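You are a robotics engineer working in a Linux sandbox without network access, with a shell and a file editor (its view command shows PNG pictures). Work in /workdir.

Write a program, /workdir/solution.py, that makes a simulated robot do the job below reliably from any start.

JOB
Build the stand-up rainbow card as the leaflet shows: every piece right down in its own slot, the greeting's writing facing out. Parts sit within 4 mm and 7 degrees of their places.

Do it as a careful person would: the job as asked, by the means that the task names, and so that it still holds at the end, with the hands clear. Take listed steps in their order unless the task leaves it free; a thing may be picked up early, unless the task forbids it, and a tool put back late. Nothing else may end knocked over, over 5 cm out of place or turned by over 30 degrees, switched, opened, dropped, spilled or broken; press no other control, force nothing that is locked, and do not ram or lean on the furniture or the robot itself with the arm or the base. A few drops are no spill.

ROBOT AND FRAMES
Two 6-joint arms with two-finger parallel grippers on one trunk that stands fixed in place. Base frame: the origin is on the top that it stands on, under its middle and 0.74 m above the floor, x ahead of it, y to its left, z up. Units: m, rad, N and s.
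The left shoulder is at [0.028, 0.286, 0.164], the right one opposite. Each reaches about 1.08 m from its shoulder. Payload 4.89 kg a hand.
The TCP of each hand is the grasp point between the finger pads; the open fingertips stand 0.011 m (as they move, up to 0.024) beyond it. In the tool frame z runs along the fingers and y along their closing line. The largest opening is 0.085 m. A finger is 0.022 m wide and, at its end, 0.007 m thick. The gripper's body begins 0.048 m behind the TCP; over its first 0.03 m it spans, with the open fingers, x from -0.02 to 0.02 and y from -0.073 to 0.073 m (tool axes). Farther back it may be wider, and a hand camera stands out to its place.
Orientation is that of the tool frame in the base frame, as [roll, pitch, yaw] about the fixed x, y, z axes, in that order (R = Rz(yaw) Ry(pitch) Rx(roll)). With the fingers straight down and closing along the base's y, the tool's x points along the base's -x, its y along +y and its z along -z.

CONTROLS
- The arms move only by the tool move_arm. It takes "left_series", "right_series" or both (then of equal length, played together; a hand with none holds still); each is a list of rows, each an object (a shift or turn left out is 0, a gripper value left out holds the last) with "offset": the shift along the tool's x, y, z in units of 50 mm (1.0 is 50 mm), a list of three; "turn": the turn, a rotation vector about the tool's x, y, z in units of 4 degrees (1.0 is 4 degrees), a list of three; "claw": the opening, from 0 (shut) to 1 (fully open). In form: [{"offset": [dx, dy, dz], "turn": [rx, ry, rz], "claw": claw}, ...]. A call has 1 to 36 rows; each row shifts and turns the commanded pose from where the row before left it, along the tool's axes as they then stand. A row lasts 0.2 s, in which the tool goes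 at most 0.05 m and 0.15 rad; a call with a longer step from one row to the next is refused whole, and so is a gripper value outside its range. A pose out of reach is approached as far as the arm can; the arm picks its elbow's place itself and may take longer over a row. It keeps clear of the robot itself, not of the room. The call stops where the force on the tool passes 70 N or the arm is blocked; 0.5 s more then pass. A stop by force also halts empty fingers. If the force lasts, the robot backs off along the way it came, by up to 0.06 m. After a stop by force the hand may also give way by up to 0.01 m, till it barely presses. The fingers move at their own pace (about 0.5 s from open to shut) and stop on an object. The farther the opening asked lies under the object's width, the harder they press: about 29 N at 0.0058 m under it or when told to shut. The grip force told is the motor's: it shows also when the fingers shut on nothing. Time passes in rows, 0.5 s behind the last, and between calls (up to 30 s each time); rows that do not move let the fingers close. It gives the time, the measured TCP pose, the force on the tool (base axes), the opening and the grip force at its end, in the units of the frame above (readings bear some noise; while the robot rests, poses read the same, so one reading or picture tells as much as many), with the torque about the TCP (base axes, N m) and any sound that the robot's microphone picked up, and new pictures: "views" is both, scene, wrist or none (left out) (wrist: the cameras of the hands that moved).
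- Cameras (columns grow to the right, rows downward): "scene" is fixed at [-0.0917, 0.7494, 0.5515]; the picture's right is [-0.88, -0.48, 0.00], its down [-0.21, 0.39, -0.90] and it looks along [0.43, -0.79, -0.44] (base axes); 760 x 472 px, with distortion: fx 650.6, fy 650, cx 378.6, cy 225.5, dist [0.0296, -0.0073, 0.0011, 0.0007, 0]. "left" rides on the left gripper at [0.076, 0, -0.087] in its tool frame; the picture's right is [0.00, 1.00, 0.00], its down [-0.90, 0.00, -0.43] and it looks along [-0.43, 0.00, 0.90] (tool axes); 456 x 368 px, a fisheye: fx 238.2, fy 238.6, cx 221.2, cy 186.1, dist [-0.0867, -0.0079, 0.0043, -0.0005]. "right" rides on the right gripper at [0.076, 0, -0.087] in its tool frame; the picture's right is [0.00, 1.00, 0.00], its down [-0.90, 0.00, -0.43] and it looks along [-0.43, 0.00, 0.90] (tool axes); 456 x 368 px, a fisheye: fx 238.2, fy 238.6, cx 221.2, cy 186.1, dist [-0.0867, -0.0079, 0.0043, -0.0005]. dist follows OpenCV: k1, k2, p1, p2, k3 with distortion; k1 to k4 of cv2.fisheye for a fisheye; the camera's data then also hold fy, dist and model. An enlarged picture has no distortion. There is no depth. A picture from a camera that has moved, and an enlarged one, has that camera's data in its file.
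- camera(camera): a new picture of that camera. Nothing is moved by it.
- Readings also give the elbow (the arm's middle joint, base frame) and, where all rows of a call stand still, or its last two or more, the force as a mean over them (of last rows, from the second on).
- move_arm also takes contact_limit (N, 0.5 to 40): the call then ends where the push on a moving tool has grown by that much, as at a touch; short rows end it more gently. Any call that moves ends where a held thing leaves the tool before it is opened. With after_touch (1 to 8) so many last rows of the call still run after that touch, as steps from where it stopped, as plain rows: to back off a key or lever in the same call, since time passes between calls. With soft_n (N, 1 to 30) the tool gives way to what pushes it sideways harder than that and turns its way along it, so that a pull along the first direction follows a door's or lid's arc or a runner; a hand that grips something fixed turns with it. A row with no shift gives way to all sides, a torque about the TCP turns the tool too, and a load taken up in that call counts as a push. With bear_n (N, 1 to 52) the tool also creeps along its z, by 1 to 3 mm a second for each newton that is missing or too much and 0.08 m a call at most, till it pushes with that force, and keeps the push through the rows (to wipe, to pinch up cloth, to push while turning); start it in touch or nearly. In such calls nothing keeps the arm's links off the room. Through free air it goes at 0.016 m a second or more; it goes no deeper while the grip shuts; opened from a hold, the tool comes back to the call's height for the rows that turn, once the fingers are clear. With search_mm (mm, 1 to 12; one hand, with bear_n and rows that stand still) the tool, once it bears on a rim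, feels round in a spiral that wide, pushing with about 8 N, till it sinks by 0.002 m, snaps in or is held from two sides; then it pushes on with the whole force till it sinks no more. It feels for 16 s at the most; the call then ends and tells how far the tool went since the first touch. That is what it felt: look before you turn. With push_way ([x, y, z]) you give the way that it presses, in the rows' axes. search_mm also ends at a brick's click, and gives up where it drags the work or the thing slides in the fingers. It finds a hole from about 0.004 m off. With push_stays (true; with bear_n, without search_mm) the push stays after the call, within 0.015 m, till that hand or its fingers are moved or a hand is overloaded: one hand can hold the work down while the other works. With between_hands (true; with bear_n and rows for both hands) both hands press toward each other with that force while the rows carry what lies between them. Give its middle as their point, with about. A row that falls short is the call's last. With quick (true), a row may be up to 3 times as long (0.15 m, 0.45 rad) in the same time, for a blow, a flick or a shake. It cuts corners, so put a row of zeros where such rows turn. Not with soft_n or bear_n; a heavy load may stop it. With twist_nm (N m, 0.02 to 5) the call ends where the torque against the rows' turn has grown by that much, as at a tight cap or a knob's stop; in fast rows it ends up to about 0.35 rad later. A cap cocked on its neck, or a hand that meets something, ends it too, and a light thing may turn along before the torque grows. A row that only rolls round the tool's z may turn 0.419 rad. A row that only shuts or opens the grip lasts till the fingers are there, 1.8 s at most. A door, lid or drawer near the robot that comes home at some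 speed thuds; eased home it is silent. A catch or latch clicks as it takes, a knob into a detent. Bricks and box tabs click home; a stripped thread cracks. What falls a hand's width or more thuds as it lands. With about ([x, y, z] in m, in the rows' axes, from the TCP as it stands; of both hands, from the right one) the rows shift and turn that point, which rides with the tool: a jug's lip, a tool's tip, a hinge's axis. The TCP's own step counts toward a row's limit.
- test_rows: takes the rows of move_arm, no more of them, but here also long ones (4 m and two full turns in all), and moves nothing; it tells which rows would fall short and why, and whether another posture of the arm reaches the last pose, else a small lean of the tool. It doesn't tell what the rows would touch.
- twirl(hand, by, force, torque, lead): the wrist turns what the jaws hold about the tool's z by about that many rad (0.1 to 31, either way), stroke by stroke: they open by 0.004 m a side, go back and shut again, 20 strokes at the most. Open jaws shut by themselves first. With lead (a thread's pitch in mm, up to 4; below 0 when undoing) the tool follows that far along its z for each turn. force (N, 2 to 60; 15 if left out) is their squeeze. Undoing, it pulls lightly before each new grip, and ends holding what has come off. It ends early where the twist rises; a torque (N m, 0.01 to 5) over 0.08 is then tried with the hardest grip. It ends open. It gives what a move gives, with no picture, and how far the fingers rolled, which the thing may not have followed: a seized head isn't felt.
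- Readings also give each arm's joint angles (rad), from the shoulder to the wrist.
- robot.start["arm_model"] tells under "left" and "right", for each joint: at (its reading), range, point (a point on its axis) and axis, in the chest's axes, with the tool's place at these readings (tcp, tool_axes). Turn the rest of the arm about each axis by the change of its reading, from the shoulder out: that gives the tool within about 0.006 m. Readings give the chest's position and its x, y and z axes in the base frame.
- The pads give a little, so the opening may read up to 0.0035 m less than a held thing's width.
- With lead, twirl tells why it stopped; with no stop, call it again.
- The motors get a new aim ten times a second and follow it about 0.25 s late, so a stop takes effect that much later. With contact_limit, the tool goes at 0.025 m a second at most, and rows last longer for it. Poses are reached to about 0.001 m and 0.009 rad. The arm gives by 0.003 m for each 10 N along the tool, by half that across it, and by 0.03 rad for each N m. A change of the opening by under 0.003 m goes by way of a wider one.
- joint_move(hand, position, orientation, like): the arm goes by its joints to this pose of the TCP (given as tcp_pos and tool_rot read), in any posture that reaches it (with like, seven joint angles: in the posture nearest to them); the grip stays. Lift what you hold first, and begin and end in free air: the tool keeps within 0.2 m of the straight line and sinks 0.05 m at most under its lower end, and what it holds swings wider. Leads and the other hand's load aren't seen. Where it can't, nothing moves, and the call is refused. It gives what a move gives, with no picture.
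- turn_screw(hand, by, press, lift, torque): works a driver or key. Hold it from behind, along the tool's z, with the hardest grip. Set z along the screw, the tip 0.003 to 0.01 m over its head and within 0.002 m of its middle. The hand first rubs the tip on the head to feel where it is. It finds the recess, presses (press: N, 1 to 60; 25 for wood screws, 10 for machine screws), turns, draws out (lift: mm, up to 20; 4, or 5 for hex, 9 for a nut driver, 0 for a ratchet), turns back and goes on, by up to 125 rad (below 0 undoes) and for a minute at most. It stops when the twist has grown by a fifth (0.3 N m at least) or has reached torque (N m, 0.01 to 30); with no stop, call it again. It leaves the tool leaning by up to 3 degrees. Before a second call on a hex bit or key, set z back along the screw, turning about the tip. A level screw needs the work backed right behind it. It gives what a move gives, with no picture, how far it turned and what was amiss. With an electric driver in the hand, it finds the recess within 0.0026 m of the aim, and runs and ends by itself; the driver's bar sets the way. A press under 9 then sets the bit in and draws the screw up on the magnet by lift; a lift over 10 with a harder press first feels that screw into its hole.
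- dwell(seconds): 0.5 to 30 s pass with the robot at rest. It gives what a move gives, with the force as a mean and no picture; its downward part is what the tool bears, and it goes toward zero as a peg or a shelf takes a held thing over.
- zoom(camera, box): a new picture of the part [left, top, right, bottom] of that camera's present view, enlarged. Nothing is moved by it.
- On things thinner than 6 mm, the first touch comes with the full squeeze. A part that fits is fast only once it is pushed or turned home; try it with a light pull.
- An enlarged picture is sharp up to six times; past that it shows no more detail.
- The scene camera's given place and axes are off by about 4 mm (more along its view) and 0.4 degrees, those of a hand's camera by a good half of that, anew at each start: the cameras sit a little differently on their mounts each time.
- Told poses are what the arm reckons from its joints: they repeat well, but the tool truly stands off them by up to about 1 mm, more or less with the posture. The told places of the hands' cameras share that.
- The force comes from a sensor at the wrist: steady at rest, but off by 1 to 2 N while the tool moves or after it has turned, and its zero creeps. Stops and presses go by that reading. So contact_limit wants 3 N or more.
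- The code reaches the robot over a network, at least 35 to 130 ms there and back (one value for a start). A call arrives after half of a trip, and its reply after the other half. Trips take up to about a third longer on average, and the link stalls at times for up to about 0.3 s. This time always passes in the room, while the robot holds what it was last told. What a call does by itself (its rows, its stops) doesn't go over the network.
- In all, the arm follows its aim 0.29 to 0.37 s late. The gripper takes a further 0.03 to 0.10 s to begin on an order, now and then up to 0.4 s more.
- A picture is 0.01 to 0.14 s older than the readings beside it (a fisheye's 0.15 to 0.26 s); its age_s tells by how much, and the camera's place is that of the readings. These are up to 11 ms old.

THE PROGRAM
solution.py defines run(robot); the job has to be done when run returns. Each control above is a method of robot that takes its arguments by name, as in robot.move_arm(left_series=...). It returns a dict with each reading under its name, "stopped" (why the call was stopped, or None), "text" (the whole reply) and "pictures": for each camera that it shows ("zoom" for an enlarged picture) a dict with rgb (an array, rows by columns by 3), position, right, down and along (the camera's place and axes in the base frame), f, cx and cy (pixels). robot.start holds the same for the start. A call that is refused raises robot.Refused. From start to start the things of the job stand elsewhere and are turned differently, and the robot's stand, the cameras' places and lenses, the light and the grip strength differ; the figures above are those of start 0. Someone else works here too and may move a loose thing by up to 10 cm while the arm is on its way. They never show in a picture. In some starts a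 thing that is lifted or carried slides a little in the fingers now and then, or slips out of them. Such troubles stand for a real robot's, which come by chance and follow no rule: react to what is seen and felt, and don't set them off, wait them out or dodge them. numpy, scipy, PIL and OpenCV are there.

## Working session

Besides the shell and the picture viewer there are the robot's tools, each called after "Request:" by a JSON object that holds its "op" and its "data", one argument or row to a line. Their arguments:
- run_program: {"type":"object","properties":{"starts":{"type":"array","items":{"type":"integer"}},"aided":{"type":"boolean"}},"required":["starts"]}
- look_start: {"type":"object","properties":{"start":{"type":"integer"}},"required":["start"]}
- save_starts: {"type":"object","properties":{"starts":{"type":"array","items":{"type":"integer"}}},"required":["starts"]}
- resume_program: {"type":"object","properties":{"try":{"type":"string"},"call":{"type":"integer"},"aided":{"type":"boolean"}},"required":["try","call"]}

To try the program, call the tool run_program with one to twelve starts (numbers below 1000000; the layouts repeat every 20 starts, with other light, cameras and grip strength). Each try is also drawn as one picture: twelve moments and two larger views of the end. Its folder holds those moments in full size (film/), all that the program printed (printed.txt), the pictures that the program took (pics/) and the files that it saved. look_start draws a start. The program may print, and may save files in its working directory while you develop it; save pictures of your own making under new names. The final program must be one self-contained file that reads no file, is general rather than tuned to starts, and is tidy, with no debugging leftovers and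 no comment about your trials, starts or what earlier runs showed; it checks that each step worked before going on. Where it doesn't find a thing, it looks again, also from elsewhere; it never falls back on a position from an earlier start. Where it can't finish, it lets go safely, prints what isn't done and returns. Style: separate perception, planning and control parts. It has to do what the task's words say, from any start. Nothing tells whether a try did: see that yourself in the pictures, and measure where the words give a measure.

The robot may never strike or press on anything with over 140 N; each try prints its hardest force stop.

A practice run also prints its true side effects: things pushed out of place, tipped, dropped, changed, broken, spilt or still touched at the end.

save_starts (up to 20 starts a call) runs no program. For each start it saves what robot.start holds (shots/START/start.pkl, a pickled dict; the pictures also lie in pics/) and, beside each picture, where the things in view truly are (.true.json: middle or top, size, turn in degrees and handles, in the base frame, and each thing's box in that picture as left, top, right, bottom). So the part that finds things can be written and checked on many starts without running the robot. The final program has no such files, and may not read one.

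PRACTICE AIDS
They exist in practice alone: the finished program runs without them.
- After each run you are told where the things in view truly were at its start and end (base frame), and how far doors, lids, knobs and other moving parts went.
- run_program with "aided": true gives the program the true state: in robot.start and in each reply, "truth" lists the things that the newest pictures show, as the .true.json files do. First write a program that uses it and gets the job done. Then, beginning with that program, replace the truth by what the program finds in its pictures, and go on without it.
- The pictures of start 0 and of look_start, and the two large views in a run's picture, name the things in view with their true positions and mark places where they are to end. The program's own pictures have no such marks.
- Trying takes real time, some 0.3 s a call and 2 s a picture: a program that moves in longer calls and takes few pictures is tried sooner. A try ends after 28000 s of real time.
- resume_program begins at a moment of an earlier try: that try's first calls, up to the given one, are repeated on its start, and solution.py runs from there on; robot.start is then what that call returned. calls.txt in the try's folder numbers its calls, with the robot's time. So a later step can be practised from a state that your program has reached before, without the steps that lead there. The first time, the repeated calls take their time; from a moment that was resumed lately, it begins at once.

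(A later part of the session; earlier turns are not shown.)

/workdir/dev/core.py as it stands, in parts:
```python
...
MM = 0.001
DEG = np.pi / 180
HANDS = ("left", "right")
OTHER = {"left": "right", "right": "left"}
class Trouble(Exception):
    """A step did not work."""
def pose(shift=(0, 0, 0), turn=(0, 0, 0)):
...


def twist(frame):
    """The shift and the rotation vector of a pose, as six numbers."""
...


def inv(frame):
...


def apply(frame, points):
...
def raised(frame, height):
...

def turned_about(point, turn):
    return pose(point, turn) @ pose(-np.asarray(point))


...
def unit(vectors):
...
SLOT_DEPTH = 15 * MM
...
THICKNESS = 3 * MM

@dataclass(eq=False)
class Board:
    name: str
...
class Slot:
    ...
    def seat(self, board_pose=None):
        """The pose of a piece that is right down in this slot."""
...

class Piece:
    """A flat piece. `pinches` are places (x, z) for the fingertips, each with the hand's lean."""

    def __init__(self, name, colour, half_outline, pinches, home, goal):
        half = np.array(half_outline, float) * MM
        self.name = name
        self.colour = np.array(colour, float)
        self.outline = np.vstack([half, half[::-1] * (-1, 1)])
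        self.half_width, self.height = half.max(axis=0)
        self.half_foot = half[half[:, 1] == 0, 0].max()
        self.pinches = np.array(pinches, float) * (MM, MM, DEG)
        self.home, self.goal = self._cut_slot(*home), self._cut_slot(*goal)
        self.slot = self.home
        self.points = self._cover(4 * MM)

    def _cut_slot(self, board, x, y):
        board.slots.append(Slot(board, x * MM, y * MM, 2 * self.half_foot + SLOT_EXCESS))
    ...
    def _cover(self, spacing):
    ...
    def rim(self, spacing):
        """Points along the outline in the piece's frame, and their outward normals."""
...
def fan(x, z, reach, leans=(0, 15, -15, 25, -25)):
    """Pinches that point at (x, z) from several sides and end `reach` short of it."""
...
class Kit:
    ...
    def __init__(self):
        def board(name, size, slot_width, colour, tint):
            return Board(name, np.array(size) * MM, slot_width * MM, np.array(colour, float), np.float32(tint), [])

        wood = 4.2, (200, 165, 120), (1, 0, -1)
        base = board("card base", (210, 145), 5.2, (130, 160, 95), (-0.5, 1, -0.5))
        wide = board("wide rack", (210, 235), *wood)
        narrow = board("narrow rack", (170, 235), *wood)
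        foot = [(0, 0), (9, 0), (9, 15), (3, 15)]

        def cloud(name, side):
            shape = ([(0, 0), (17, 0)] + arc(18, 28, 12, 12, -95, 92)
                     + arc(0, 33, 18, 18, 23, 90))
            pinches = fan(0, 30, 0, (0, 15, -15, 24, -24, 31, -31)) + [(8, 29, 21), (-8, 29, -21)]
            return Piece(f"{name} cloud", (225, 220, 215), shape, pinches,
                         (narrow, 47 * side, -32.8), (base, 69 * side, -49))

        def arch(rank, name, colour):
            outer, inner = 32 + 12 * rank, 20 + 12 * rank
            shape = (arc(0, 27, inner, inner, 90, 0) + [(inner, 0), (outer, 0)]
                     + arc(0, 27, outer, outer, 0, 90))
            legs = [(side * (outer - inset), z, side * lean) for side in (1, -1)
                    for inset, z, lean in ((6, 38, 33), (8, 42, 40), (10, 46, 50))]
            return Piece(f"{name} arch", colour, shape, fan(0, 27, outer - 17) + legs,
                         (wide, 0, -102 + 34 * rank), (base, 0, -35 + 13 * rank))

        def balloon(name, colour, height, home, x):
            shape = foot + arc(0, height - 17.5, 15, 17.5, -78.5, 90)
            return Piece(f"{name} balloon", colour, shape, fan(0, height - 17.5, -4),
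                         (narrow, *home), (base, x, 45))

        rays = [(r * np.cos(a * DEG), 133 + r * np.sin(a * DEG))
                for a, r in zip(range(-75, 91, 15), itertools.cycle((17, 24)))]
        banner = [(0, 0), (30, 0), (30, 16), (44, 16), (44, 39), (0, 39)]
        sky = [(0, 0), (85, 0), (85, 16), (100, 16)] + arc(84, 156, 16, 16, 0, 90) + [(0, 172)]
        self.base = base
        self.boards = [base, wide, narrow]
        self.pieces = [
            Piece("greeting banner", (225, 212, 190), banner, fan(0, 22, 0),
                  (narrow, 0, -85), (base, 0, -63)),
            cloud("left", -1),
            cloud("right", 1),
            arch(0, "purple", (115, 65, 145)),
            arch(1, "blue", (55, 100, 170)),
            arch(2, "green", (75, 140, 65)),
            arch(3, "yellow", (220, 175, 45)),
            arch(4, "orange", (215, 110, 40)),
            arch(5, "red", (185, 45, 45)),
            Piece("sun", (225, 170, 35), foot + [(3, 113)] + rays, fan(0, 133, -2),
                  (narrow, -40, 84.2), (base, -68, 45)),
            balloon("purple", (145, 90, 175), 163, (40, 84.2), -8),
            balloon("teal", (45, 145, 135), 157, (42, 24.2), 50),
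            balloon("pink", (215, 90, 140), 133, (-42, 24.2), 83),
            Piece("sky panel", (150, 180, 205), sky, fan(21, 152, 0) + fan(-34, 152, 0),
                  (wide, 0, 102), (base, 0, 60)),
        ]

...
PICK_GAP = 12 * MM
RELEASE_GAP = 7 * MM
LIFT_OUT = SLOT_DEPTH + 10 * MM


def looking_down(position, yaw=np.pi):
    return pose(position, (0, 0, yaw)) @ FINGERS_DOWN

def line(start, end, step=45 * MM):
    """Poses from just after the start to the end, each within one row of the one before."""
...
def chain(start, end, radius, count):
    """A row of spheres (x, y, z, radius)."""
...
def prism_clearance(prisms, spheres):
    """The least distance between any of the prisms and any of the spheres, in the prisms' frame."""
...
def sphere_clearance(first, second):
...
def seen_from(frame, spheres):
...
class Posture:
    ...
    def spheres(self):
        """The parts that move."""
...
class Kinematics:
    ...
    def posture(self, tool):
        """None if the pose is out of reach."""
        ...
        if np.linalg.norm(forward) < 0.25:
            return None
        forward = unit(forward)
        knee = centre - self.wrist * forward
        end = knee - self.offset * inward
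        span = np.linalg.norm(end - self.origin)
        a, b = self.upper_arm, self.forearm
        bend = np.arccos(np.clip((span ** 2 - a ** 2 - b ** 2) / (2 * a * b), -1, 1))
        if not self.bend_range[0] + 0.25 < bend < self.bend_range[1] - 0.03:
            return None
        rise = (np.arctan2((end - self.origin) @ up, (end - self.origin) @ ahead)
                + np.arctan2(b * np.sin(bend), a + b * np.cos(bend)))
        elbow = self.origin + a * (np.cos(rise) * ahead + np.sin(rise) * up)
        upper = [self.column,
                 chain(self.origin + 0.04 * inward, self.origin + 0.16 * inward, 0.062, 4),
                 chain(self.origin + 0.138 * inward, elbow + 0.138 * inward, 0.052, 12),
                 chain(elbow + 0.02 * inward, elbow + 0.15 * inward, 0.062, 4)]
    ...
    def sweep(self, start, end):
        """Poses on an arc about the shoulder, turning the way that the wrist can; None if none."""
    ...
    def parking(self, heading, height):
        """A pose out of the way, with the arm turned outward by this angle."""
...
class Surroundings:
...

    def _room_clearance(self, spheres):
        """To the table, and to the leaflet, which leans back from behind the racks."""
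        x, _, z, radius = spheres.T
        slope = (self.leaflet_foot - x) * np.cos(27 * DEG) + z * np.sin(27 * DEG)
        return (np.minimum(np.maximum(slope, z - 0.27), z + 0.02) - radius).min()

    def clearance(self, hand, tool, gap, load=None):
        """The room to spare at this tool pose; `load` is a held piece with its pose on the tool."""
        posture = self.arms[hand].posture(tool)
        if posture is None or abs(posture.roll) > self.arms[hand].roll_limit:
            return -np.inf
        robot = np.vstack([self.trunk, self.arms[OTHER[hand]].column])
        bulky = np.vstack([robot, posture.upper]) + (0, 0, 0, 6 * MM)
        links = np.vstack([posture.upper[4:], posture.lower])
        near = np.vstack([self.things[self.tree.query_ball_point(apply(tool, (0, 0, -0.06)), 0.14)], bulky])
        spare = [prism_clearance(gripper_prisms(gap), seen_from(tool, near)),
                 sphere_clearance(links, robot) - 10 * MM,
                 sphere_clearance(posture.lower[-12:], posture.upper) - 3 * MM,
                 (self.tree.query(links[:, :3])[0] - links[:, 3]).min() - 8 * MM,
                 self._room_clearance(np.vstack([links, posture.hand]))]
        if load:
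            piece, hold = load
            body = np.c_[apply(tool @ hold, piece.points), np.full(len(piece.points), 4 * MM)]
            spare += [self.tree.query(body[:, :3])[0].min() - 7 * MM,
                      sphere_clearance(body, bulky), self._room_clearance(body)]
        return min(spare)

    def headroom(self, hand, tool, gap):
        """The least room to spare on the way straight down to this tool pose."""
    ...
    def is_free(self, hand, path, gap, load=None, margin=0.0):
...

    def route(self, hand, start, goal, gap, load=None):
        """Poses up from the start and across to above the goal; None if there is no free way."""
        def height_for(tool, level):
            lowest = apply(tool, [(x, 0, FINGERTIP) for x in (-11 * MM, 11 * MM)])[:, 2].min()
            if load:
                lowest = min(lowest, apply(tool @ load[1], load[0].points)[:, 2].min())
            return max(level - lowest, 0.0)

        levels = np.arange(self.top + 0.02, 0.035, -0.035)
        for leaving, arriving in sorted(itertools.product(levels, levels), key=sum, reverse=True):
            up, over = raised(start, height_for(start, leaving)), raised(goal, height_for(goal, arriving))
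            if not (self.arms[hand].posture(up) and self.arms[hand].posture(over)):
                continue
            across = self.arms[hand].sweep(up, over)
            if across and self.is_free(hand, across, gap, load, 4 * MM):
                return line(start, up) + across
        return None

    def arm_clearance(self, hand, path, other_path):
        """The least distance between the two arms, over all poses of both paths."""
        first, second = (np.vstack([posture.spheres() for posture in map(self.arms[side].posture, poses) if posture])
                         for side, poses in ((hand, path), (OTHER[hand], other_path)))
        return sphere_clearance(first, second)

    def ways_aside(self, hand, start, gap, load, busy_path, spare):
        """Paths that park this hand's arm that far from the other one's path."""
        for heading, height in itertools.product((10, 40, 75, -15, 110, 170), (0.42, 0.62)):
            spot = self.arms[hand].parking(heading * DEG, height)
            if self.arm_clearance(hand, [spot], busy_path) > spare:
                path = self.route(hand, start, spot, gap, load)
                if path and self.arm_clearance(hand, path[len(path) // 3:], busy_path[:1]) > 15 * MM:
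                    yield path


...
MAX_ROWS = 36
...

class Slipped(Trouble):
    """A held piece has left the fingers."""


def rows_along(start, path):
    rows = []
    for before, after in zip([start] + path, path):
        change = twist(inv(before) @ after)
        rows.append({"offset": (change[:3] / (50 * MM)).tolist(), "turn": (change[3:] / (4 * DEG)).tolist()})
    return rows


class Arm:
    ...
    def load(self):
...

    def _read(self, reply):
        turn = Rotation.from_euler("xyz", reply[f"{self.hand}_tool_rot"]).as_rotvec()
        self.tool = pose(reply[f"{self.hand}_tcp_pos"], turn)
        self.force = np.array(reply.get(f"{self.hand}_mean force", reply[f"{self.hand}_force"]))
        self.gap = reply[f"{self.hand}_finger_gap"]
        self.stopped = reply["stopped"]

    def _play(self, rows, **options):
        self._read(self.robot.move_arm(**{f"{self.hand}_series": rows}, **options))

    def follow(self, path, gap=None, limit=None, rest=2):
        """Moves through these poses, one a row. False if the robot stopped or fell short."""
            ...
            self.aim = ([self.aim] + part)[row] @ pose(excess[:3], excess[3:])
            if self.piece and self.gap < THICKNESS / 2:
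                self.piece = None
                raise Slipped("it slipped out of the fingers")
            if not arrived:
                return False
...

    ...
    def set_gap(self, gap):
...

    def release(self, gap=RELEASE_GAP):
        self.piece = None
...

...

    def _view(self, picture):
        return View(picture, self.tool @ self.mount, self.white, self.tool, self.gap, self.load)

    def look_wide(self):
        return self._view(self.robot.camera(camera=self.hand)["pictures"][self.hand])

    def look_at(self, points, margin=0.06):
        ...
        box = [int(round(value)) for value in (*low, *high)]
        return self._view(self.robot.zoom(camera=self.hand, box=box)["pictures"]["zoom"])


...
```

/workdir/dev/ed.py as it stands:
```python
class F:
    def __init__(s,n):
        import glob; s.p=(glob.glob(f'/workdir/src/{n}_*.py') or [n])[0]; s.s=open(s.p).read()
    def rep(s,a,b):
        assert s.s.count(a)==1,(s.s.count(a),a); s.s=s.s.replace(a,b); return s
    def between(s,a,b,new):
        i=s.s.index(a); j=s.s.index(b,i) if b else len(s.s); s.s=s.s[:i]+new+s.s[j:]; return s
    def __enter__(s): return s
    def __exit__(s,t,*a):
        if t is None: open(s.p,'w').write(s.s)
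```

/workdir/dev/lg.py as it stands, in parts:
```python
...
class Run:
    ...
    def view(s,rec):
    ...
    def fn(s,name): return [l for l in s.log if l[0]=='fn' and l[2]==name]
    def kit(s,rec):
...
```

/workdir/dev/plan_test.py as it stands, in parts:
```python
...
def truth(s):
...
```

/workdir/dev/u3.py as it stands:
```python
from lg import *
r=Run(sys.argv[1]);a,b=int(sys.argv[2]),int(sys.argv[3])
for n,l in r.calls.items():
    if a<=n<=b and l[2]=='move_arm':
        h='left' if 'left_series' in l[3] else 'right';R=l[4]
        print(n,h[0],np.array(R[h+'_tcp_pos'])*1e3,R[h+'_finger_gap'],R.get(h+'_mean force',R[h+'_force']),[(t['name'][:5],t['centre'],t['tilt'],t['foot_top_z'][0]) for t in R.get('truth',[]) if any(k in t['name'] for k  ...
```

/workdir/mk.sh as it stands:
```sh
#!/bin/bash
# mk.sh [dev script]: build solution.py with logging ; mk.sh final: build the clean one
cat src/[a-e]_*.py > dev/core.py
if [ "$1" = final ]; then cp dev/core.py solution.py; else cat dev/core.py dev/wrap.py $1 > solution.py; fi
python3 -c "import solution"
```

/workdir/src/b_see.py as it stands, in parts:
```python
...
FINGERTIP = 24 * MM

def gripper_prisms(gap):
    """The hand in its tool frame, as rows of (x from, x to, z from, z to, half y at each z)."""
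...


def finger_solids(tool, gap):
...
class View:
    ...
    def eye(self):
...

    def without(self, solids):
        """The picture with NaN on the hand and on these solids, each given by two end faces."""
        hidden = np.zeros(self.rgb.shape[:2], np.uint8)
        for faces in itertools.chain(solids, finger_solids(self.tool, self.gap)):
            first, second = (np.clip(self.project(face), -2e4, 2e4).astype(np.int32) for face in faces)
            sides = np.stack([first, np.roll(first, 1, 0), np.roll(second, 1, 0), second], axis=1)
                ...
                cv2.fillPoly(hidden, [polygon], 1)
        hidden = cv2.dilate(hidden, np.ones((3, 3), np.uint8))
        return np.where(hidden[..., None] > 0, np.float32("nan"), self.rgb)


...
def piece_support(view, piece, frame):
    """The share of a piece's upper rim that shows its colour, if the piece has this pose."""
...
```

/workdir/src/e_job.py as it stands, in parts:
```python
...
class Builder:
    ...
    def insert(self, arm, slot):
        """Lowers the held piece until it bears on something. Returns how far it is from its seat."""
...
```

```bash
cd /workdir && python3 dev/u3.py 18:5 212 216 orange; grep "^\[21[56]" runs/018_start5/trace.txt | cut -c1-250; cat > dev/u4.py <<'E'
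from lg import *
for name in sys.argv[1:]:
  r=Run(name);held={};print(name,end=': ')
  for n,l in r.calls.items():
    if l[2]!='move_arm' or not l[4].get('truth'): continue
    R=l[4]
    for h in HANDS:
        if R[h+'_finger_force']<5 or R[h+'_finger_gap']<.0015: held.pop(h,None);continue
        T=pose(R[h+'_tcp_pos'],Rotation.from_euler('xyz',R[h+'_tool_rot']).as_rotvec())
        c=[(abs(q[1])+abs(q[0])*.05,t,q) for t in R['truth'] if t['size'][1]<.005 and (h not in held or held[h][0]==t['name']) for q in [apply(inv(T),t['centre'])] if q[2]<.13]
        if not c: continue
        d,t,q=min(c,key=lambda x:x[0])
        if d>.008: continue
        if h in held and np.abs(q-held[h][1]).max()>.0018: print(f"{t['name'][:6]}@{n}(t{held[h][3]-held[h][2]:.0f}-{R['time_s']-held[h][2]:.0f}:{(q-held[h][1])[0]*1e3:.0f},{(q-held[h][1])[2]*1e3:.0f})",end=' ')
        held[h]=(t['name'],q,held[h][2] if h in held else R['time_s'],R['time_s'])
  print()
E
python3 dev/u4.py 14:6 15:1 15:3 18:5 18:7 18:8 18:11 18:12 18:13 18:14 18:4 18:10
```

```text
212 l [370.4 266.   62.3] 0.0115 [0.41, -0.31, 0.39] [('orang', [0.379, 0.353, 0.058], 0, 0.004)]
213 l [370.4 266.   62.4] 0.0029 [-0.43, -0.48, 0.48] [('orang', [0.379, 0.353, 0.058], 0, 0.004)]
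214 l [370.  265.9  86.8] 0.0029 [0.5, 0.0, 1.2] [('orang', [0.378, 0.352, 0.082], 0, 0.029)]
216 l [364.9 256.3 251.2] 0.0 [0.6, 0.5, 0.8] [('orang', [0.379, 0.354, 0.065], 5, 0.004)]
[216 387.8]    move l 32  [364.9 256.3 251.2] F [0.6, 0.5, 0.8] gap 0.0 35.9 stopped in row 8 (left hand): the held thing left the tool; the commanded pose is now the measured one
[216 387.8] ! place Slipped('it slipped out of the fingers')
14:6: green @176(t2-6:0,4) yellow@213(t2-6:1,3) orange@238(t2-6:1,4) 
15:1: orange@218(t2-10:-3,4) 
15:3: greeti@55(t2-10:-1,4) orange@229(t2-10:-2,5) orange@234(t15-17:1,-2) 
18:5: red ra@227(t0-2:-8,11) red ra@229(t2-10:-3,3) red ra@231(t10-13:3,-3) 
18:7: paper @79(t2-7:-4,5) paper @86(t14-18:-2,8) 
18:8: orange@226(t0-2:-6,9) red ra@271(t11-14:-3,3) red ra@290(t50-54:-2,4) red ra@309(t84-88:-8,9) 
18:11: paper @78(t2-10:-1,7) paper @119(t2-10:2,2) red ra@295(t2-10:-2,5) pink p@420(t2-10:-1,2) 
18:12: 
18:13: red ra@241(t2-6:-3,6) teal p@334(t2-6:-1,7) teal p@365(t58-60:-0,2) sky pa@406(t2-6:-1,4) 
18:14: greeti@52(t2-10:-2,0) red ra@254(t15-17:3,-4) 
18:4: paper @75(t2-10:-2,0) blue r@151(t2-9:2,-0) green @173(t2-10:-2,1) sky pa@371(t2-10:-2,1) 
18:10: orange@233(t19-21:3,-5) 
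```

```bash
cd /workdir && cat > dev/tr.py <<'E'
from plan_test import *
from lg import Run
import re
for a in sys.argv[1:]:
    name,n=a.split('@');r=Run(name);n=int(n);b=Builder(R(int(name.split(':')[1])%20))
    l=r.calls[n];h='left' if 'left_series' in l[3] else 'right'
    last=[c for k,c in r.calls.items() if c[2]=='move_arm' and k<n][-1][4]
    for arm in b.arms.values(): arm._read(last)
    print(a,l[4]['text'][:330]);T=b.arms[h].tool;bad=list(map(int,re.search(r'row ([\d, ]+) \(',l[4]['text'])[1].split(',')))
    o=b.models[OTHER[h]].posture(b.arms[OTHER[h]].tool);print(' other',twist(b.arms[OTHER[h]].tool)[:3])
    for i,row in enumerate(l[3][h+'_series'],1):
        T=T@pose(np.array(row['offset'])*.05,np.array(row['turn'])*4*DEG);p=b.models[h].posture(T)
        if i in(bad[0]-1,bad[0],bad[-1],bad[-1]+1): print(' ',i,T[:3,3],T[:3,2],p and (round(p.roll,2),round(sphere_clearance(p.spheres(),o.spheres()),3),round(sphere_clearance(p.spheres(),o.upper[:5]),3)))
E
python3 dev/tr.py 18:8@406 18:8@94 18:7@65 15:1@182 18:15@84; python3 -c "
import pickle;m=pickle.load(open('shots/0/start.pkl','rb'))['arm_model']['left'];print(m['range'])"
```

```text
18:8@406 left hand would fall short: row 16, 17 (row 16: joint 3 at its end (1 is at the shoulder); short by 0.067 m and 0.0 rad; another posture of the arm reaches the last pose)
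 other [-0.27 -0.62  0.62]
  15 [ 0.37 -0.31  0.25] [-0.    0.26 -0.97] (np.float64(-2.62), np.float64(0.149), np.float64(0.224))
  16 [ 0.37 -0.31  0.33] [-0.    0.26 -0.97] (np.float64(-2.62), np.float64(0.108), np.float64(0.265))
  17 [ 0.33 -0.29  0.33] [ 0.04  0.23 -0.97] (np.float64(-2.43), np.float64(0.083), np.float64(0.242))
  18 [ 0.3  -0.26  0.33] [ 0.09  0.2  -0.98] (np.float64(-2.24), np.float64(0.071), np.float64(0.223))
18:8@94 left hand would fall short: row 12, 13, 14, 15, 16, 17, 18, 19, 20 (row 12: joint 3 at its end (1 is at the shoulder); short by 0.047 m and 0.07 rad; another posture of the arm reaches the last pose)
 other [ 0.37 -0.2   0.62]
  11 [ 0.43 -0.25  0.26] [ 0.    0.29 -0.96] (np.float64(-2.23), np.float64(0.114), np.float64(0.301))
  12 [ 0.39 -0.32  0.25] [ 0.    0.32 -0.95] (np.float64(-2.44), np.float64(0.125), np.float64(0.237))
  20 [ 0.26 -0.33  0.22] [ 0.08  0.31 -0.95] (np.float64(-2.47), np.float64(0.122), np.float64(0.109))
  21 [ 0.24 -0.28  0.23] [ 0.14  0.27 -0.95] (np.float64(-2.28), np.float64(0.103), np.float64(0.095))
18:7@65 left hand would fall short: row 11 (row 11: joint 3 at its end (1 is at the shoulder); short by 0.005 m and 0.052 rad; another posture of the arm reaches the last pose)
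 other [ 0.37 -0.2   0.62]
  10 [ 0.3  -0.3   0.22] [-0.05  0.32 -0.95] (np.float64(0.55), np.float64(0.151), np.float64(0.158))
  11 [ 0.31 -0.32  0.22] [-0.06  0.36 -0.93] (np.float64(0.31), np.float64(0.144), np.float64(0.158))
  12 [ 0.31 -0.32  0.14] [-0.06  0.36 -0.93] (np.float64(0.31), np.float64(0.147), np.float64(0.132))
15:1@182 right hand would fall short: row 18, 19, 20, 21, 22, 23, 24, 25, 26, 27, 28, 29, 30, 31, 32, 33 (row 18: joint 3 at its end (1 is at the shoulder); short by 0.035 m and 0.0 rad; another posture of the arm reaches the last pose)
 other [0.37 0.2  0.62]
  17 [0.29 0.4  0.22] [-0. -0. -1.] (np.float64(-0.6), np.float64(0.156), np.float64(0.135))
  18 [0.29 0.4  0.3 ] [-0. -0. -1.] (np.float64(-0.6), np.float64(0.108), np.float64(0.173))
  33 [0.31 0.11 0.11] [-0. -0. -1.] (np.float64(2.64), np.float64(0.197), np.float64(0.242))
18:15@84 right hand would fall short: row 23 (row 23: the arm would meet the other arm; short by 0.013 m and 0.017 rad; another posture of the arm reaches the last pose)
 other [-0.27  0.62  0.42]
  22 [0.21 0.28 0.25] [-0.25 -0.24 -0.94] (np.float64(0.4), np.float64(0.071), np.float64(0.123))
  23 [0.17 0.31 0.24] [-0.26 -0.25 -0.93] (np.float64(0.4), np.float64(0.069), np.float64(0.081))
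  24 [0.17 0.31 0.2 ] [-0.26 -0.25 -0.93] (np.float64(0.41), np.float64(0.102), np.float64(0.061))
[[-2.96706, 2.96706], [-1.65806, 1.95477], [0.0, 0.0], [0.03491, 2.86234], [-1.15192, 4.76475], [-2.96706, 2.96706], [-3.05433, 3.05433]]
```

```bash
cd /workdir && cat > dev/tr2.py <<'E'
from plan_test import *
from lg import Run
import re
D={'ok':[],'j3':[],'oa':[],'x':[]}
for name in sys.argv[1:]:
    r=Run(name);b=Builder(R(int(name.split(':')[1])%20))
    for bd,p in zip(b.kit.boards,truth(int(name.split(':')[1])%20)): bd.pose=p
    room=b.room()
    for n,l in r.calls.items():
        if l[2]=='move_arm':
            for arm in b.arms.values(): arm._read(l[4])
        if l[2]!='test_rows': continue
        h='left' if 'left_series' in l[3] else 'right';T=b.arms[h].tool;m=re.search(r'row ([\d, ]+) \(',l[4]['text']);bad=int(m[1].split(',')[0]) if m else 99
        o=b.models[OTHER[h]].posture(b.arms[OTHER[h]].tool);M=b.models[h]
        for i,row in enumerate(l[3][h+'_series'],1):
            T=T@pose(np.array(row['offset'])*.05,np.array(row['turn'])*4*DEG);p=M.posture(T)
            if i>bad or p is None or o is None: break
            k='ok' if i<bad else 'j3' if 'joint 3' in l[4]['text'] else 'oa' if 'other arm' in l[4]['text'] else 'x'
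            D[k].append([np.linalg.norm(p.lower[11,:3]-M.origin),np.linalg.norm(p.lower[20,:3]-M.origin),np.linalg.norm(T[:3,3]-M.origin),sphere_clearance(p.spheres(),room.trunk),sphere_clearance(p.spheres(),np.vstack([o.upper,o.spheres()])),sphere_clearance(p.hand,np.vstack([o.upper,o.spheres()]))])
print('span centre tcp trunk other hand-other')
for k,v in D.items():
    if v: print(k,len(v));print(np.percentile(v,[0,1,50,99,100] if k=='ok' else [0,50,80,100],axis=0))
E
python3 dev/tr2.py 15:0 15:1 15:2 15:3 18:4 18:5 18:7 18:8 18:10 18:11 18:12 18:13 18:14 18:15
```

```text
span centre tcp trunk other hand-other
ok 13865
[[0.13 0.28 0.26 0.   0.02 0.02]
 [0.17 0.32 0.28 0.06 0.04 0.05]
 [0.41 0.53 0.47 0.18 0.26 0.27]
 [0.68 0.82 0.81 0.25 0.47 0.75]
 [0.74 0.88 0.86 0.39 0.58 0.91]]
j3 26
[[0.72 0.85 0.77 0.05 0.08 0.08]
 [0.75 0.88 0.81 0.08 0.13 0.15]
 [0.75 0.89 0.84 0.1  0.15 0.18]
 [0.8  0.93 0.87 0.11 0.16 0.23]]
oa 22
[[0.43 0.53 0.44 0.08 0.03 0.05]
 [0.65 0.75 0.72 0.12 0.05 0.08]
 [0.66 0.81 0.77 0.16 0.07 0.09]
 [0.71 0.83 0.78 0.24 0.09 0.54]]
```

```bash
cd /workdir && python3 dev/why.py 18:8 12 all | tail -10; python3 dev/why.py 9 1 | tail -14;  python3 dev/why.py 15 1 | tail -14
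```

```text
0 0 0 [[67.0, -1.0], [61.0, -1.0]]
0 0 3 [[67.0, -1.0], [61.0, -1.0]]
-1 15 0 [[99.0, 6.0], [53.0, -inf]]
-1 15 3 [[99.0, 6.0], [53.0, -inf]]
1 -15 0 [[25.0, -11.0], [74.0, -11.0]]
1 -15 3 [[25.0, -11.0], [74.0, -inf]]
-2 25 0 [[92.0, 5.0], [52.0, -inf]]
-2 25 3 [[92.0, 5.0], [52.0, -inf]]
2 -25 0 [[1.0, -18.0], [84.0, -18.0]]
2 -25 3 [[1.0, -18.0], [84.0, -inf]]
0 -15 0 [[-2.0, 0.0], [-2.0, -6.0]]
0 -15 3 [[-2.0, -24.0], [-2.0, -24.0]]
0 24 0 [[-1.0, -11.0], [-inf, 8.0]]
0 24 3 [[-1.0, -11.0], [-inf, 8.0]]
0 -24 0 [[8.0, -21.0], [8.0, -21.0]]
0 -24 3 [[8.0, -23.0], [8.0, -23.0]]
0 31 0 [[6.0, -35.0], [-inf, 6.0]]
0 31 3 [[6.0, -35.0], [-inf, 6.0]]
0 -31 0 [[10.0, -36.0], [10.0, -36.0]]
0 -31 3 [[10.0, -29.0], [10.0, -29.0]]
8 21 0 [[3.0, -9.0], [-inf, 1.0]]
8 21 3 [[3.0, -9.0], [-inf, 1.0]]
-8 -21 0 [[10.0, -22.0], [10.0, -22.0]]
-8 -21 3 [[10.0, -23.0], [10.0, -23.0]]
0 -15 0 [[-2.0, -inf], [-2.0, 4.0]]
0 -15 3 [[-2.0, -inf], [-2.0, 4.0]]
0 24 0 [[-1.0, -inf], [-1.0, 8.0]]
0 24 3 [[-1.0, -inf], [-1.0, 8.0]]
0 -24 0 [[8.0, -inf], [8.0, 6.0]]
0 -24 3 [[8.0, -inf], [8.0, 6.0]]
0 31 0 [[6.0, -inf], [6.0, 6.0]]
0 31 3 [[6.0, -inf], [6.0, 6.0]]
0 -31 0 [[10.0, -inf], [10.0, 9.0]]
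0 -31 3 [[10.0, -inf], [10.0, 9.0]]
8 21 0 [[3.0, -inf], [3.0, 1.0]]
8 21 3 [[3.0, -inf], [3.0, 1.0]]
-8 -21 0 [[10.0, -inf], [10.0, 6.0]]
-8 -21 3 [[10.0, -inf], [10.0, 6.0]]
```

```bash
cd /workdir && cat > dev/t1.py <<'E'
from plan_test import *
for k,i,s in((9,1,1),):
  b=Builder(R(k))
  for bd,p in zip(b.kit.boards,truth(k)): bd.pose=p
  for p in b.kit.pieces[:i]: p.slot=p.goal
  p=b.kit.pieces[i];room=b.room(p)
  for h in HANDS:
   for x in (-20,-14,-7,7,14):
    o=[]
    for lean in (-15,-10,-5,0,5,10,15):
     on=pose((s*x*MM,0,26*MM),(0,s*lean*DEG,0))@looking_down((0,0,FINGERTIP),0)
     o.append("%4.0f/%3.0f"%(room.headroom(h,p.slot.seat()@on,PICK_GAP)*1e3,room.headroom(h,p.goal.seat()@on,RELEASE_GAP)*1e3))
    print(h[0],x,*o)
E
python3 dev/t1.py
```

```text
l -20    8/-20    9/-10    5/  1   -2/ 10   -7/  2   -8/-10   -8/-15
l -14    9/-14    5/ -4   -1/  7   -7/ 11   -8/ -2   -8/-12   -8/-15
l -7    4/ -7   -2/  3   -7/ 11   -8/  7   -8/ -5   -8/-13   -8/-14
l 7   -6/  6   -8/  8   -8/  7   -8/ -1   -8/-10   -8/-13   -5/-11
l 14   -8/  3   -7/  2   -8/  1   -8/ -4   -7/-10   -4/-12    2/ -9
r -20    8/-20    9/-10    5/ -5   -2/ -7   -7/ -8   -8/ -7   -8/ -3
r -14    9/-14    5/ -5   -1/ -7   -7/ -9   -8/ -9   -8/ -6   -8/ -1
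r -7    4/ -7   -2/ -8   -7/-10   -8/-11   -8/-10   -8/ -5   -8/  2
r 7   -6/-12   -8/-14   -8/-16   -8/-14   -8/ -8   -8/  0   -5/  3
r 14   -8/-15   -7/-18   -8/-17   -8/-13   -7/ -6   -4/ -3    2/ -4
```

```bash
cd /workdir && cp -r src src_018 && python3 - <<'E'
import sys; sys.path.insert(0,'dev')
from ed import F
with F('a') as f:
    f.between('class Piece:','        half = np.array','''class Piece:
    """A flat piece, which stands in `slot`, or lies with the pose `loose`, or is held or lost.

    `pinches` are places for the fingertips on its faces: x, z and the hand's lean.
    `necks` are places to take it by its edges when it lies flat: x, z, the turn and the width.
    """

    def __init__(self, name, colour, half_outline, pinches, necks, home, goal):
''')
    f.rep('''        self.home, self.goal =''','''        self.necks = np.reshape(necks, (-1, 4)) * (MM, MM, DEG, MM)
        self.home, self.goal =''')
    f.rep('''        self.slot = self.home
        self.points = self._cover(4 * MM)
''','''        self.slot, self.loose = self.home, None
        self.points = self._cover(4 * MM)

    @property
    def pose(self):
        return self.slot.seat() if self.slot else self.loose
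''')
    f.rep('''def turned_about(''','''def backed_off(tool, distance):
    return tool @ pose((0, 0, -distance))


def turned_about(''')
    f.between('            pinches = fan(0, 30','        def arch','''            pinches = fan(0, 30, 0, (0, 15, -15, 24, -24, 31, -31))
            pinches += [(8, 29, 21), (-8, 29, -21), (19, 24, 4), (-19, 24, -4)]
            return Piece(f"{name} cloud", (225, 220, 215), shape, pinches, [(0, 3, 0, 34), (0, 28, 0, 60)],
                         (narrow, 47 * side, -32.8), (base, 69 * side, -49))

''')
    f.rep('''            return Piece(f"{name} arch", colour, shape, fan(0, 27, outer - 17) + legs,
''','''            necks = [(x, z, lean + 90, 13) for x, z, lean in fan(0, 27, outer - 6, (0, 45, -45))]
            necks += [(outer - 6, 14, 0, 12), (6 - outer, 14, 0, 12)]
            return Piece(f"{name} arch", colour, shape, fan(0, 27, outer - 17) + legs, necks,
''')
    f.rep('''            return Piece(f"{name} balloon", colour, shape, fan(0, height - 17.5, -4),
                         (narrow, *home), (base, x, 45))''','''            pinches = fan(0, height - 17.5, -4) + [(4, height - 21.5, 3), (-4, height - 21.5, -3)]
            return Piece(f"{name} balloon", colour, shape, pinches, stick, (narrow, *home), (base, x, 45))''')
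    f.rep('''(9, 15), (3, 15)]
''','''(9, 15), (3, 15)]
        stick = [(0, z, 0, 6) for z in (82, 60, 35)]
''')
    f.rep('''            Piece("greeting banner", (225, 212, 190), banner, fan(0, 22, 0),
                  (narrow, 0, -85), (base, 0, -63)),
''','''            self.banner,
''')
    f.rep('''        self.pieces = [
''','''        self.banner = Piece("greeting banner", (225, 212, 190), banner, fan(0, 22, 0),
                            [(0, 3, 0, 60), (38, 27.5, 90, 23), (-38, 27.5, 90, 23)],
                            (narrow, 0, -85), (base, 0, -63))
        self.pieces = [
''')
    f.rep("(38, 27.5, 90, 23), (-38, 27.5, 90, 23)","(43, 27.5, 90, 23), (-43, 27.5, 90, 23)")
    f.rep("fan(0, 133, -2),\n","fan(0, 133, -2), stick,\n")
    f.rep("fan(-34, 152, 0),\n","fan(-34, 152, 0), [],\n")
with F('c') as f:
    f.rep("LIFT_OUT = SLOT_DEPTH + 10 * MM\n","""LIFT_OUT = SLOT_DEPTH + 10 * MM
LOOSE_PLAY = 14 * MM
LOOSE_APPROACH = 35 * MM
MEETING_POINT = (0.36, 0, 0.40)
""")
    f.rep("self.bend_range[0] + 0.25 <","self.bend_range[0] + 0.92 <")
    f.between('    def _room_clearance','    def clearance','''    def _room_clearance(self, spheres):
        """To the table, and to the leaflet, which leans back from behind the racks."""
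        x, _, z, radius = spheres.T
        slope = (self.leaflet_foot - x) * np.cos(27 * DEG) + z * np.sin(27 * DEG)
        return (np.minimum(np.maximum(slope, z - 0.27), z) - radius).min()

''')
    f.rep("self._room_clearance(np.vstack([links, posture.hand]))]","self._room_clearance(np.vstack([links, hand_outline(tool, gap)]))]")
    f.rep('''@dataclass
class Posture''','''def hand_outline(tool, gap):
    """Points along the hand's edges, as spheres without size."""
    x0, x1, z0, z1, y0, y1 = gripper_prisms(gap).T
    points = np.vstack([np.c_[x, side * (y0 + share * (y1 - y0)), z0 + share * (z1 - z0)]
                        for x in (x0, x1) for side in (-1, 0, 1) for share in (0, 1)])
    return np.c_[apply(tool, points), np.zeros(len(points))]


@dataclass
class Posture''')
    f.between('    def route(self','    def arm_clearance','''    def routes(self, hand, start, goal, gap, load=None):
        """Free paths up from the start and across to above the goal, the highest first."""
        def height_for(tool, level):
            lowest = hand_outline(tool, gap)[:, 2].min()
            if load:
                lowest = min(lowest, apply(tool @ load[1], load[0].points)[:, 2].min())
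            return max(level - lowest, 0.0)

        levels = np.arange(self.top + 0.03, 0.04, -0.035)
        lifts = [sorted({height_for(tool, level) for level in levels}) for tool in (start, goal)]
        for leaving, arriving in sorted(itertools.product(*lifts), key=sum, reverse=True):
            up, over = raised(start, leaving), raised(goal, arriving)
            if not (self.arms[hand].posture(up) and self.arms[hand].posture(over)):
                continue
            across = self.arms[hand].sweep(up, over)
            if across and self.is_free(hand, across, gap, load, 4 * MM):
                yield line(start, up) + across

    def route(self, *task, choice=0):
        return next(itertools.islice(self.routes(*task), choice, None), None)

''')
    f.between('    def ways_aside',None,'''    def parking_spots(self, hand, other_path, spare):
        """Poses at which this hand's arm is that far from the other one's path."""
        spots = [self.arms[hand].parking(heading * DEG, height)
                 for heading in (10, 40, 75, -15, 110, 170) for height in (0.42, 0.62)]
        return [spot for spot in spots if self.arm_clearance(hand, [spot], other_path) > spare]


@dataclass(eq=False)
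class Grip:
    """A way to hold a piece: a hand, the tool's pose in the piece's frame and the width held."""
    hand: str
    on_piece: np.ndarray
    width: float = THICKNESS


def face_grips(pinches):
    return [Grip(hand, pose((x, 0, z), (0, lean, 0)) @ looking_down((0, 0, FINGERTIP), yaw))
            for hand, (x, z, lean), yaw in itertools.product(HANDS, pinches, (0, np.pi))]


def loose_grips(piece):
    """Further grips for a fallen piece: on its faces all round the rim, and on its edges."""
    points, normals = piece.rim(max(piece.height / 4, 15 * MM))
    tips = points - 14 * MM * normals
    grips = face_grips(np.c_[tips[:, 0], tips[:, 2], np.arctan2(normals[:, 0], normals[:, 2])])
    for hand, (x, z, turn, width), side, yaw in itertools.product(HANDS, piece.necks, (90, -90), (90, -90)):
        face = pose((x, 0, z), (0, turn, 0)) @ pose(turn=(side * DEG, 0, 0))
        grips.append(Grip(hand, face @ looking_down((0, 0, fingertip(width) - THICKNESS / 2), yaw * DEG), width))
    return grips


def awkwardness(tool, spare):
    """Grows with the hand's lean and the lack of room; infinite if the hand doesn't fit."""
    if spare <= 0:
        return np.inf
    return (np.arccos(np.clip(-tool[2, 2], -1, 1)) / (21 * DEG)) ** 2 + max(0.0, 1.5 - spare / (2.5 * MM))


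def taking_cost(piece, grip, room):
    tool = piece.pose @ grip.on_piece
    if piece.slot:
        return awkwardness(tool, room.headroom(grip.hand, tool, PICK_GAP))
    if tool[2, 2] > -0.3:
        return np.inf
    gap = grip.width + LOOSE_PLAY
    spare = [room.clearance(grip.hand, backed_off(tool, distance * MM), gap) for distance in (4, 18)]
    return awkwardness(tool, min(*spare, room.headroom(grip.hand, backed_off(tool, LOOSE_APPROACH), gap)))


def placing_cost(piece, grip, room):
    tool = piece.goal.seat() @ grip.on_piece
    off_centre = abs(apply(grip.on_piece, (0, 0, FINGERTIP))[0]) / piece.half_width
    return awkwardness(tool, room.headroom(grip.hand, tool, RELEASE_GAP)) + 2 * off_centre


def cheapest_first(options, cost):
    costs = [cost(option) for option in options]
    return [options[k] for k in np.argsort(costs, kind="stable") if np.isfinite(costs[k])]


def placing_grips(piece, room):
    return cheapest_first(face_grips(piece.pinches), lambda grip: placing_cost(piece, grip, room))


def direct_grips(piece, room, last_hand):
    """The grips that fit both where the piece is and at its goal, best first."""
    near_hand = "left" if piece.pose[1, 3] > piece.goal.seat()[1, 3] else "right"
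    return cheapest_first(placing_grips(piece, room),
                          lambda grip: taking_cost(piece, grip, room) + placing_cost(piece, grip, room)
                          + (grip.hand != near_hand) + 0.5 * (grip.hand != last_hand))


def meeting_pose(*grips):
    """A piece's pose in front of the robot at which each of its two hands leans to its own side."""
    left, right = (grip.on_piece for grip in sorted(grips, key=lambda grip: grip.hand))
    across = unit(backed_off(left, 0.15)[:3, 3] - backed_off(right, 0.15)[:3, 3])
    ahead = unit(np.cross(left[:3, 2] + right[:3, 2], across))
    middle = np.eye(4)
    middle[:3] = np.c_[ahead, across, np.cross(ahead, across), (left[:3, 3] + right[:3, 3]) / 2]
    return pose(MEETING_POINT) @ inv(middle)


def receiving_grips(giving, candidates, room):
    """Those of the grips with which the other hand can take the piece over, best first."""
    def cost(grip):
        hand = seen_from(giving.on_piece, hand_outline(grip.on_piece, grip.width + 2 * LOOSE_PLAY))
        other = seen_from(grip.on_piece, hand_outline(giving.on_piece, giving.width + LOOSE_PLAY))
        spare = min(prism_clearance(gripper_prisms(giving.width + LOOSE_PLAY), hand),
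                    prism_clearance(gripper_prisms(grip.width + 2 * LOOSE_PLAY), other))
        meeting = meeting_pose(giving, grip)
        tools = {each.hand: meeting @ each.on_piece for each in (giving, grip)}
        if spare < 4 * MM or not all(room.is_free(hand, [tool], PICK_GAP) for hand, tool in tools.items()):
            return np.inf
        wrists = sphere_clearance(*(room.arms[hand].posture(tool).lower for hand, tool in tools.items()))
        return 10 * MM / min(spare, 20 * MM) + 0.1 / min(wrists, 0.15) if wrists > 0.05 else np.inf

    return cheapest_first([grip for grip in candidates if grip.hand != giving.hand], cost)


def relay_grips(piece, room):
    """The grips that take a piece in such a way that the other hand can put it in, best first."""
    candidates = face_grips(piece.pinches) + ([] if piece.slot else loose_grips(piece))
    placing = placing_grips(piece, room)
    return (grip for grip in cheapest_first(candidates, lambda grip: taking_cost(piece, grip, room))
            if receiving_grips(grip, placing, room))


''')
with F('b') as f:
    f.rep('''def gripper_prisms(gap):''','''def fingertip(gap):
    """How far the fingertips stand beyond the TCP; they swing back on their links as they open."""
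    return FINGERTIP - 57 * MM + np.sqrt((57.2 * MM) ** 2 - (gap / 2 - 5 * MM) ** 2)


def gripper_prisms(gap):''')
    f.rep('''    def without(self, solids):
        """The picture with NaN on the hand and on these solids, each given by two end faces."""
        hidden = np.zeros(self.rgb.shape[:2], np.uint8)
        for faces in itertools.chain(solids, finger_solids(self.tool, self.gap)):
''','''    def covered_by(self, solids, margin=1):
        """Where the hand or one of these solids is, each given by two end faces."""
        hidden = np.zeros(self.rgb.shape[:2], np.uint8)
        for faces in itertools.chain(solids, finger_solids(self.tool, self.gap)):
''')
    f.rep('''        hidden = cv2.dilate(hidden, np.ones((3, 3), np.uint8))
        return np.where(hidden[..., None] > 0, np.float32("nan"), self.rgb)
''','''        return cv2.dilate(hidden, np.ones((3, 3), np.uint8), iterations=margin) > 0

    def without(self, solids):
        """The picture with NaN on the hand and on these solids."""
        return np.where(self.covered_by(solids)[..., None], np.float32("nan"), self.rgb)
''')
with F('d') as f:
    f.rep('''        self._read(self.robot.move_arm(**{f"{self.hand}_series": rows}, **options))
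''','''        self._read(self._call("move_arm", **{f"{self.hand}_series": rows}, **options))
''')
    f.rep('''    def _read(self, reply):''','''    def _call(self, control, **arguments):
        try:
            return getattr(self.robot, control)(**arguments)
        except self.robot.Refused as refusal:
            raise Trouble(f"the robot refused {control}: {refusal}") from refusal

    def _read(self, reply):''')
    f.rep('''            if self.piece and self.gap < THICKNESS / 2:
                self.piece = None
                raise Slipped("it slipped out of the fingers")
''','''            if self.piece and self.gap < THICKNESS / 2:
                self.piece = None
                raise Trouble("it slipped out of the fingers")
''')
    f.between('class Slipped','def rows_along','')
    f.between('    def release','    def _view','''    def grasp(self, width, bearing=None):
        """Shuts the fingers, bearing on what is under them if asked. False if nothing of that width is held."""
        if bearing:
            self._play([{}] * 5 + [{"claw": 0}, {}, {}], bear_n=bearing)
        else:
            self.set_gap(0)
        return 0.7 * width - MM < self.gap < 1.2 * width + 3 * MM

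    def release(self, gap=RELEASE_GAP):
        self.piece = None
        self.set_gap(gap)

    def objection(self, path):
        """Why the robot can't follow this path; empty if it can. Its end is tested most closely."""
        head, tail = path[:-MAX_ROWS // 3], path[-MAX_ROWS // 3:]
        stride = len(head) // (MAX_ROWS - len(tail)) + 1
        rows = rows_along(self.aim, head[::-stride][::-1] + tail)
        text = self._call("test_rows", **{f"{self.hand}_series": rows})["text"]
        return text if "fall short" in text else ""

''')
    f.rep('self.robot.camera(camera=self.hand)','self._call("camera", camera=self.hand)')
    f.rep('self.robot.zoom(camera=self.hand, box=box)','self._call("zoom", camera=self.hand, box=box)')
E
./mk.sh; cat > dev/u12.py <<'E'
from lg import *
# piece_support right after let_go
for name in sys.argv[1:]:
    r=Run(name);o=[];done=0
    for l in r.fn('fit_board'):
        st=l[3][3][1]
        if st.count('goal')>done:
            done=st.count('goal');v=r.view(l[3][0]);k=r.kit(l[3][3]);p=[p for p in k.pieces if p.slot is p.goal][-1]
            o.append(piece_support(v,p,p.goal.seat(l[5][0])))
    print(name,np.round(o,1))
E
python3 dev/u12.py 15:1 15:2 18:4 18:7 18:10 18:11 18:13 18:14
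```

```text
15:1 [1. 1. 1. 1. 1. 1. 1. 1.]
15:2 [1.  1.  1.  1.  1.  1.  1.  0.9 0.2 1.  1.  1.  0.5]
18:4 [1.  1.  1.  1.  1.  1.  0.7 0.8 0.  1.  1.  1.  0.7 1. ]
18:7 [1.  1.  1.  1.  1.  1.  1.  1.  0.8 1.  1.  0.6 1.  1. ]
18:10 [1.  1.  1.  1.  1.  1.  1.  1.  0.2 1.  1.  1.  1.  1. ]
18:11 [1.  1.  1.  1.  1.  1.  0.6 0.5 0.1 1.  0.  1.  1.  1. ]
18:13 [1.  1.  1.  1.  0.9 1.  1.  0.9 1.  0.9 1.  1.  1.  1. ]
18:14 [1.  1.  1.  1.  1.  1.  1.  1.  1.  1.  0.8 1.  0.2 1. ]
```

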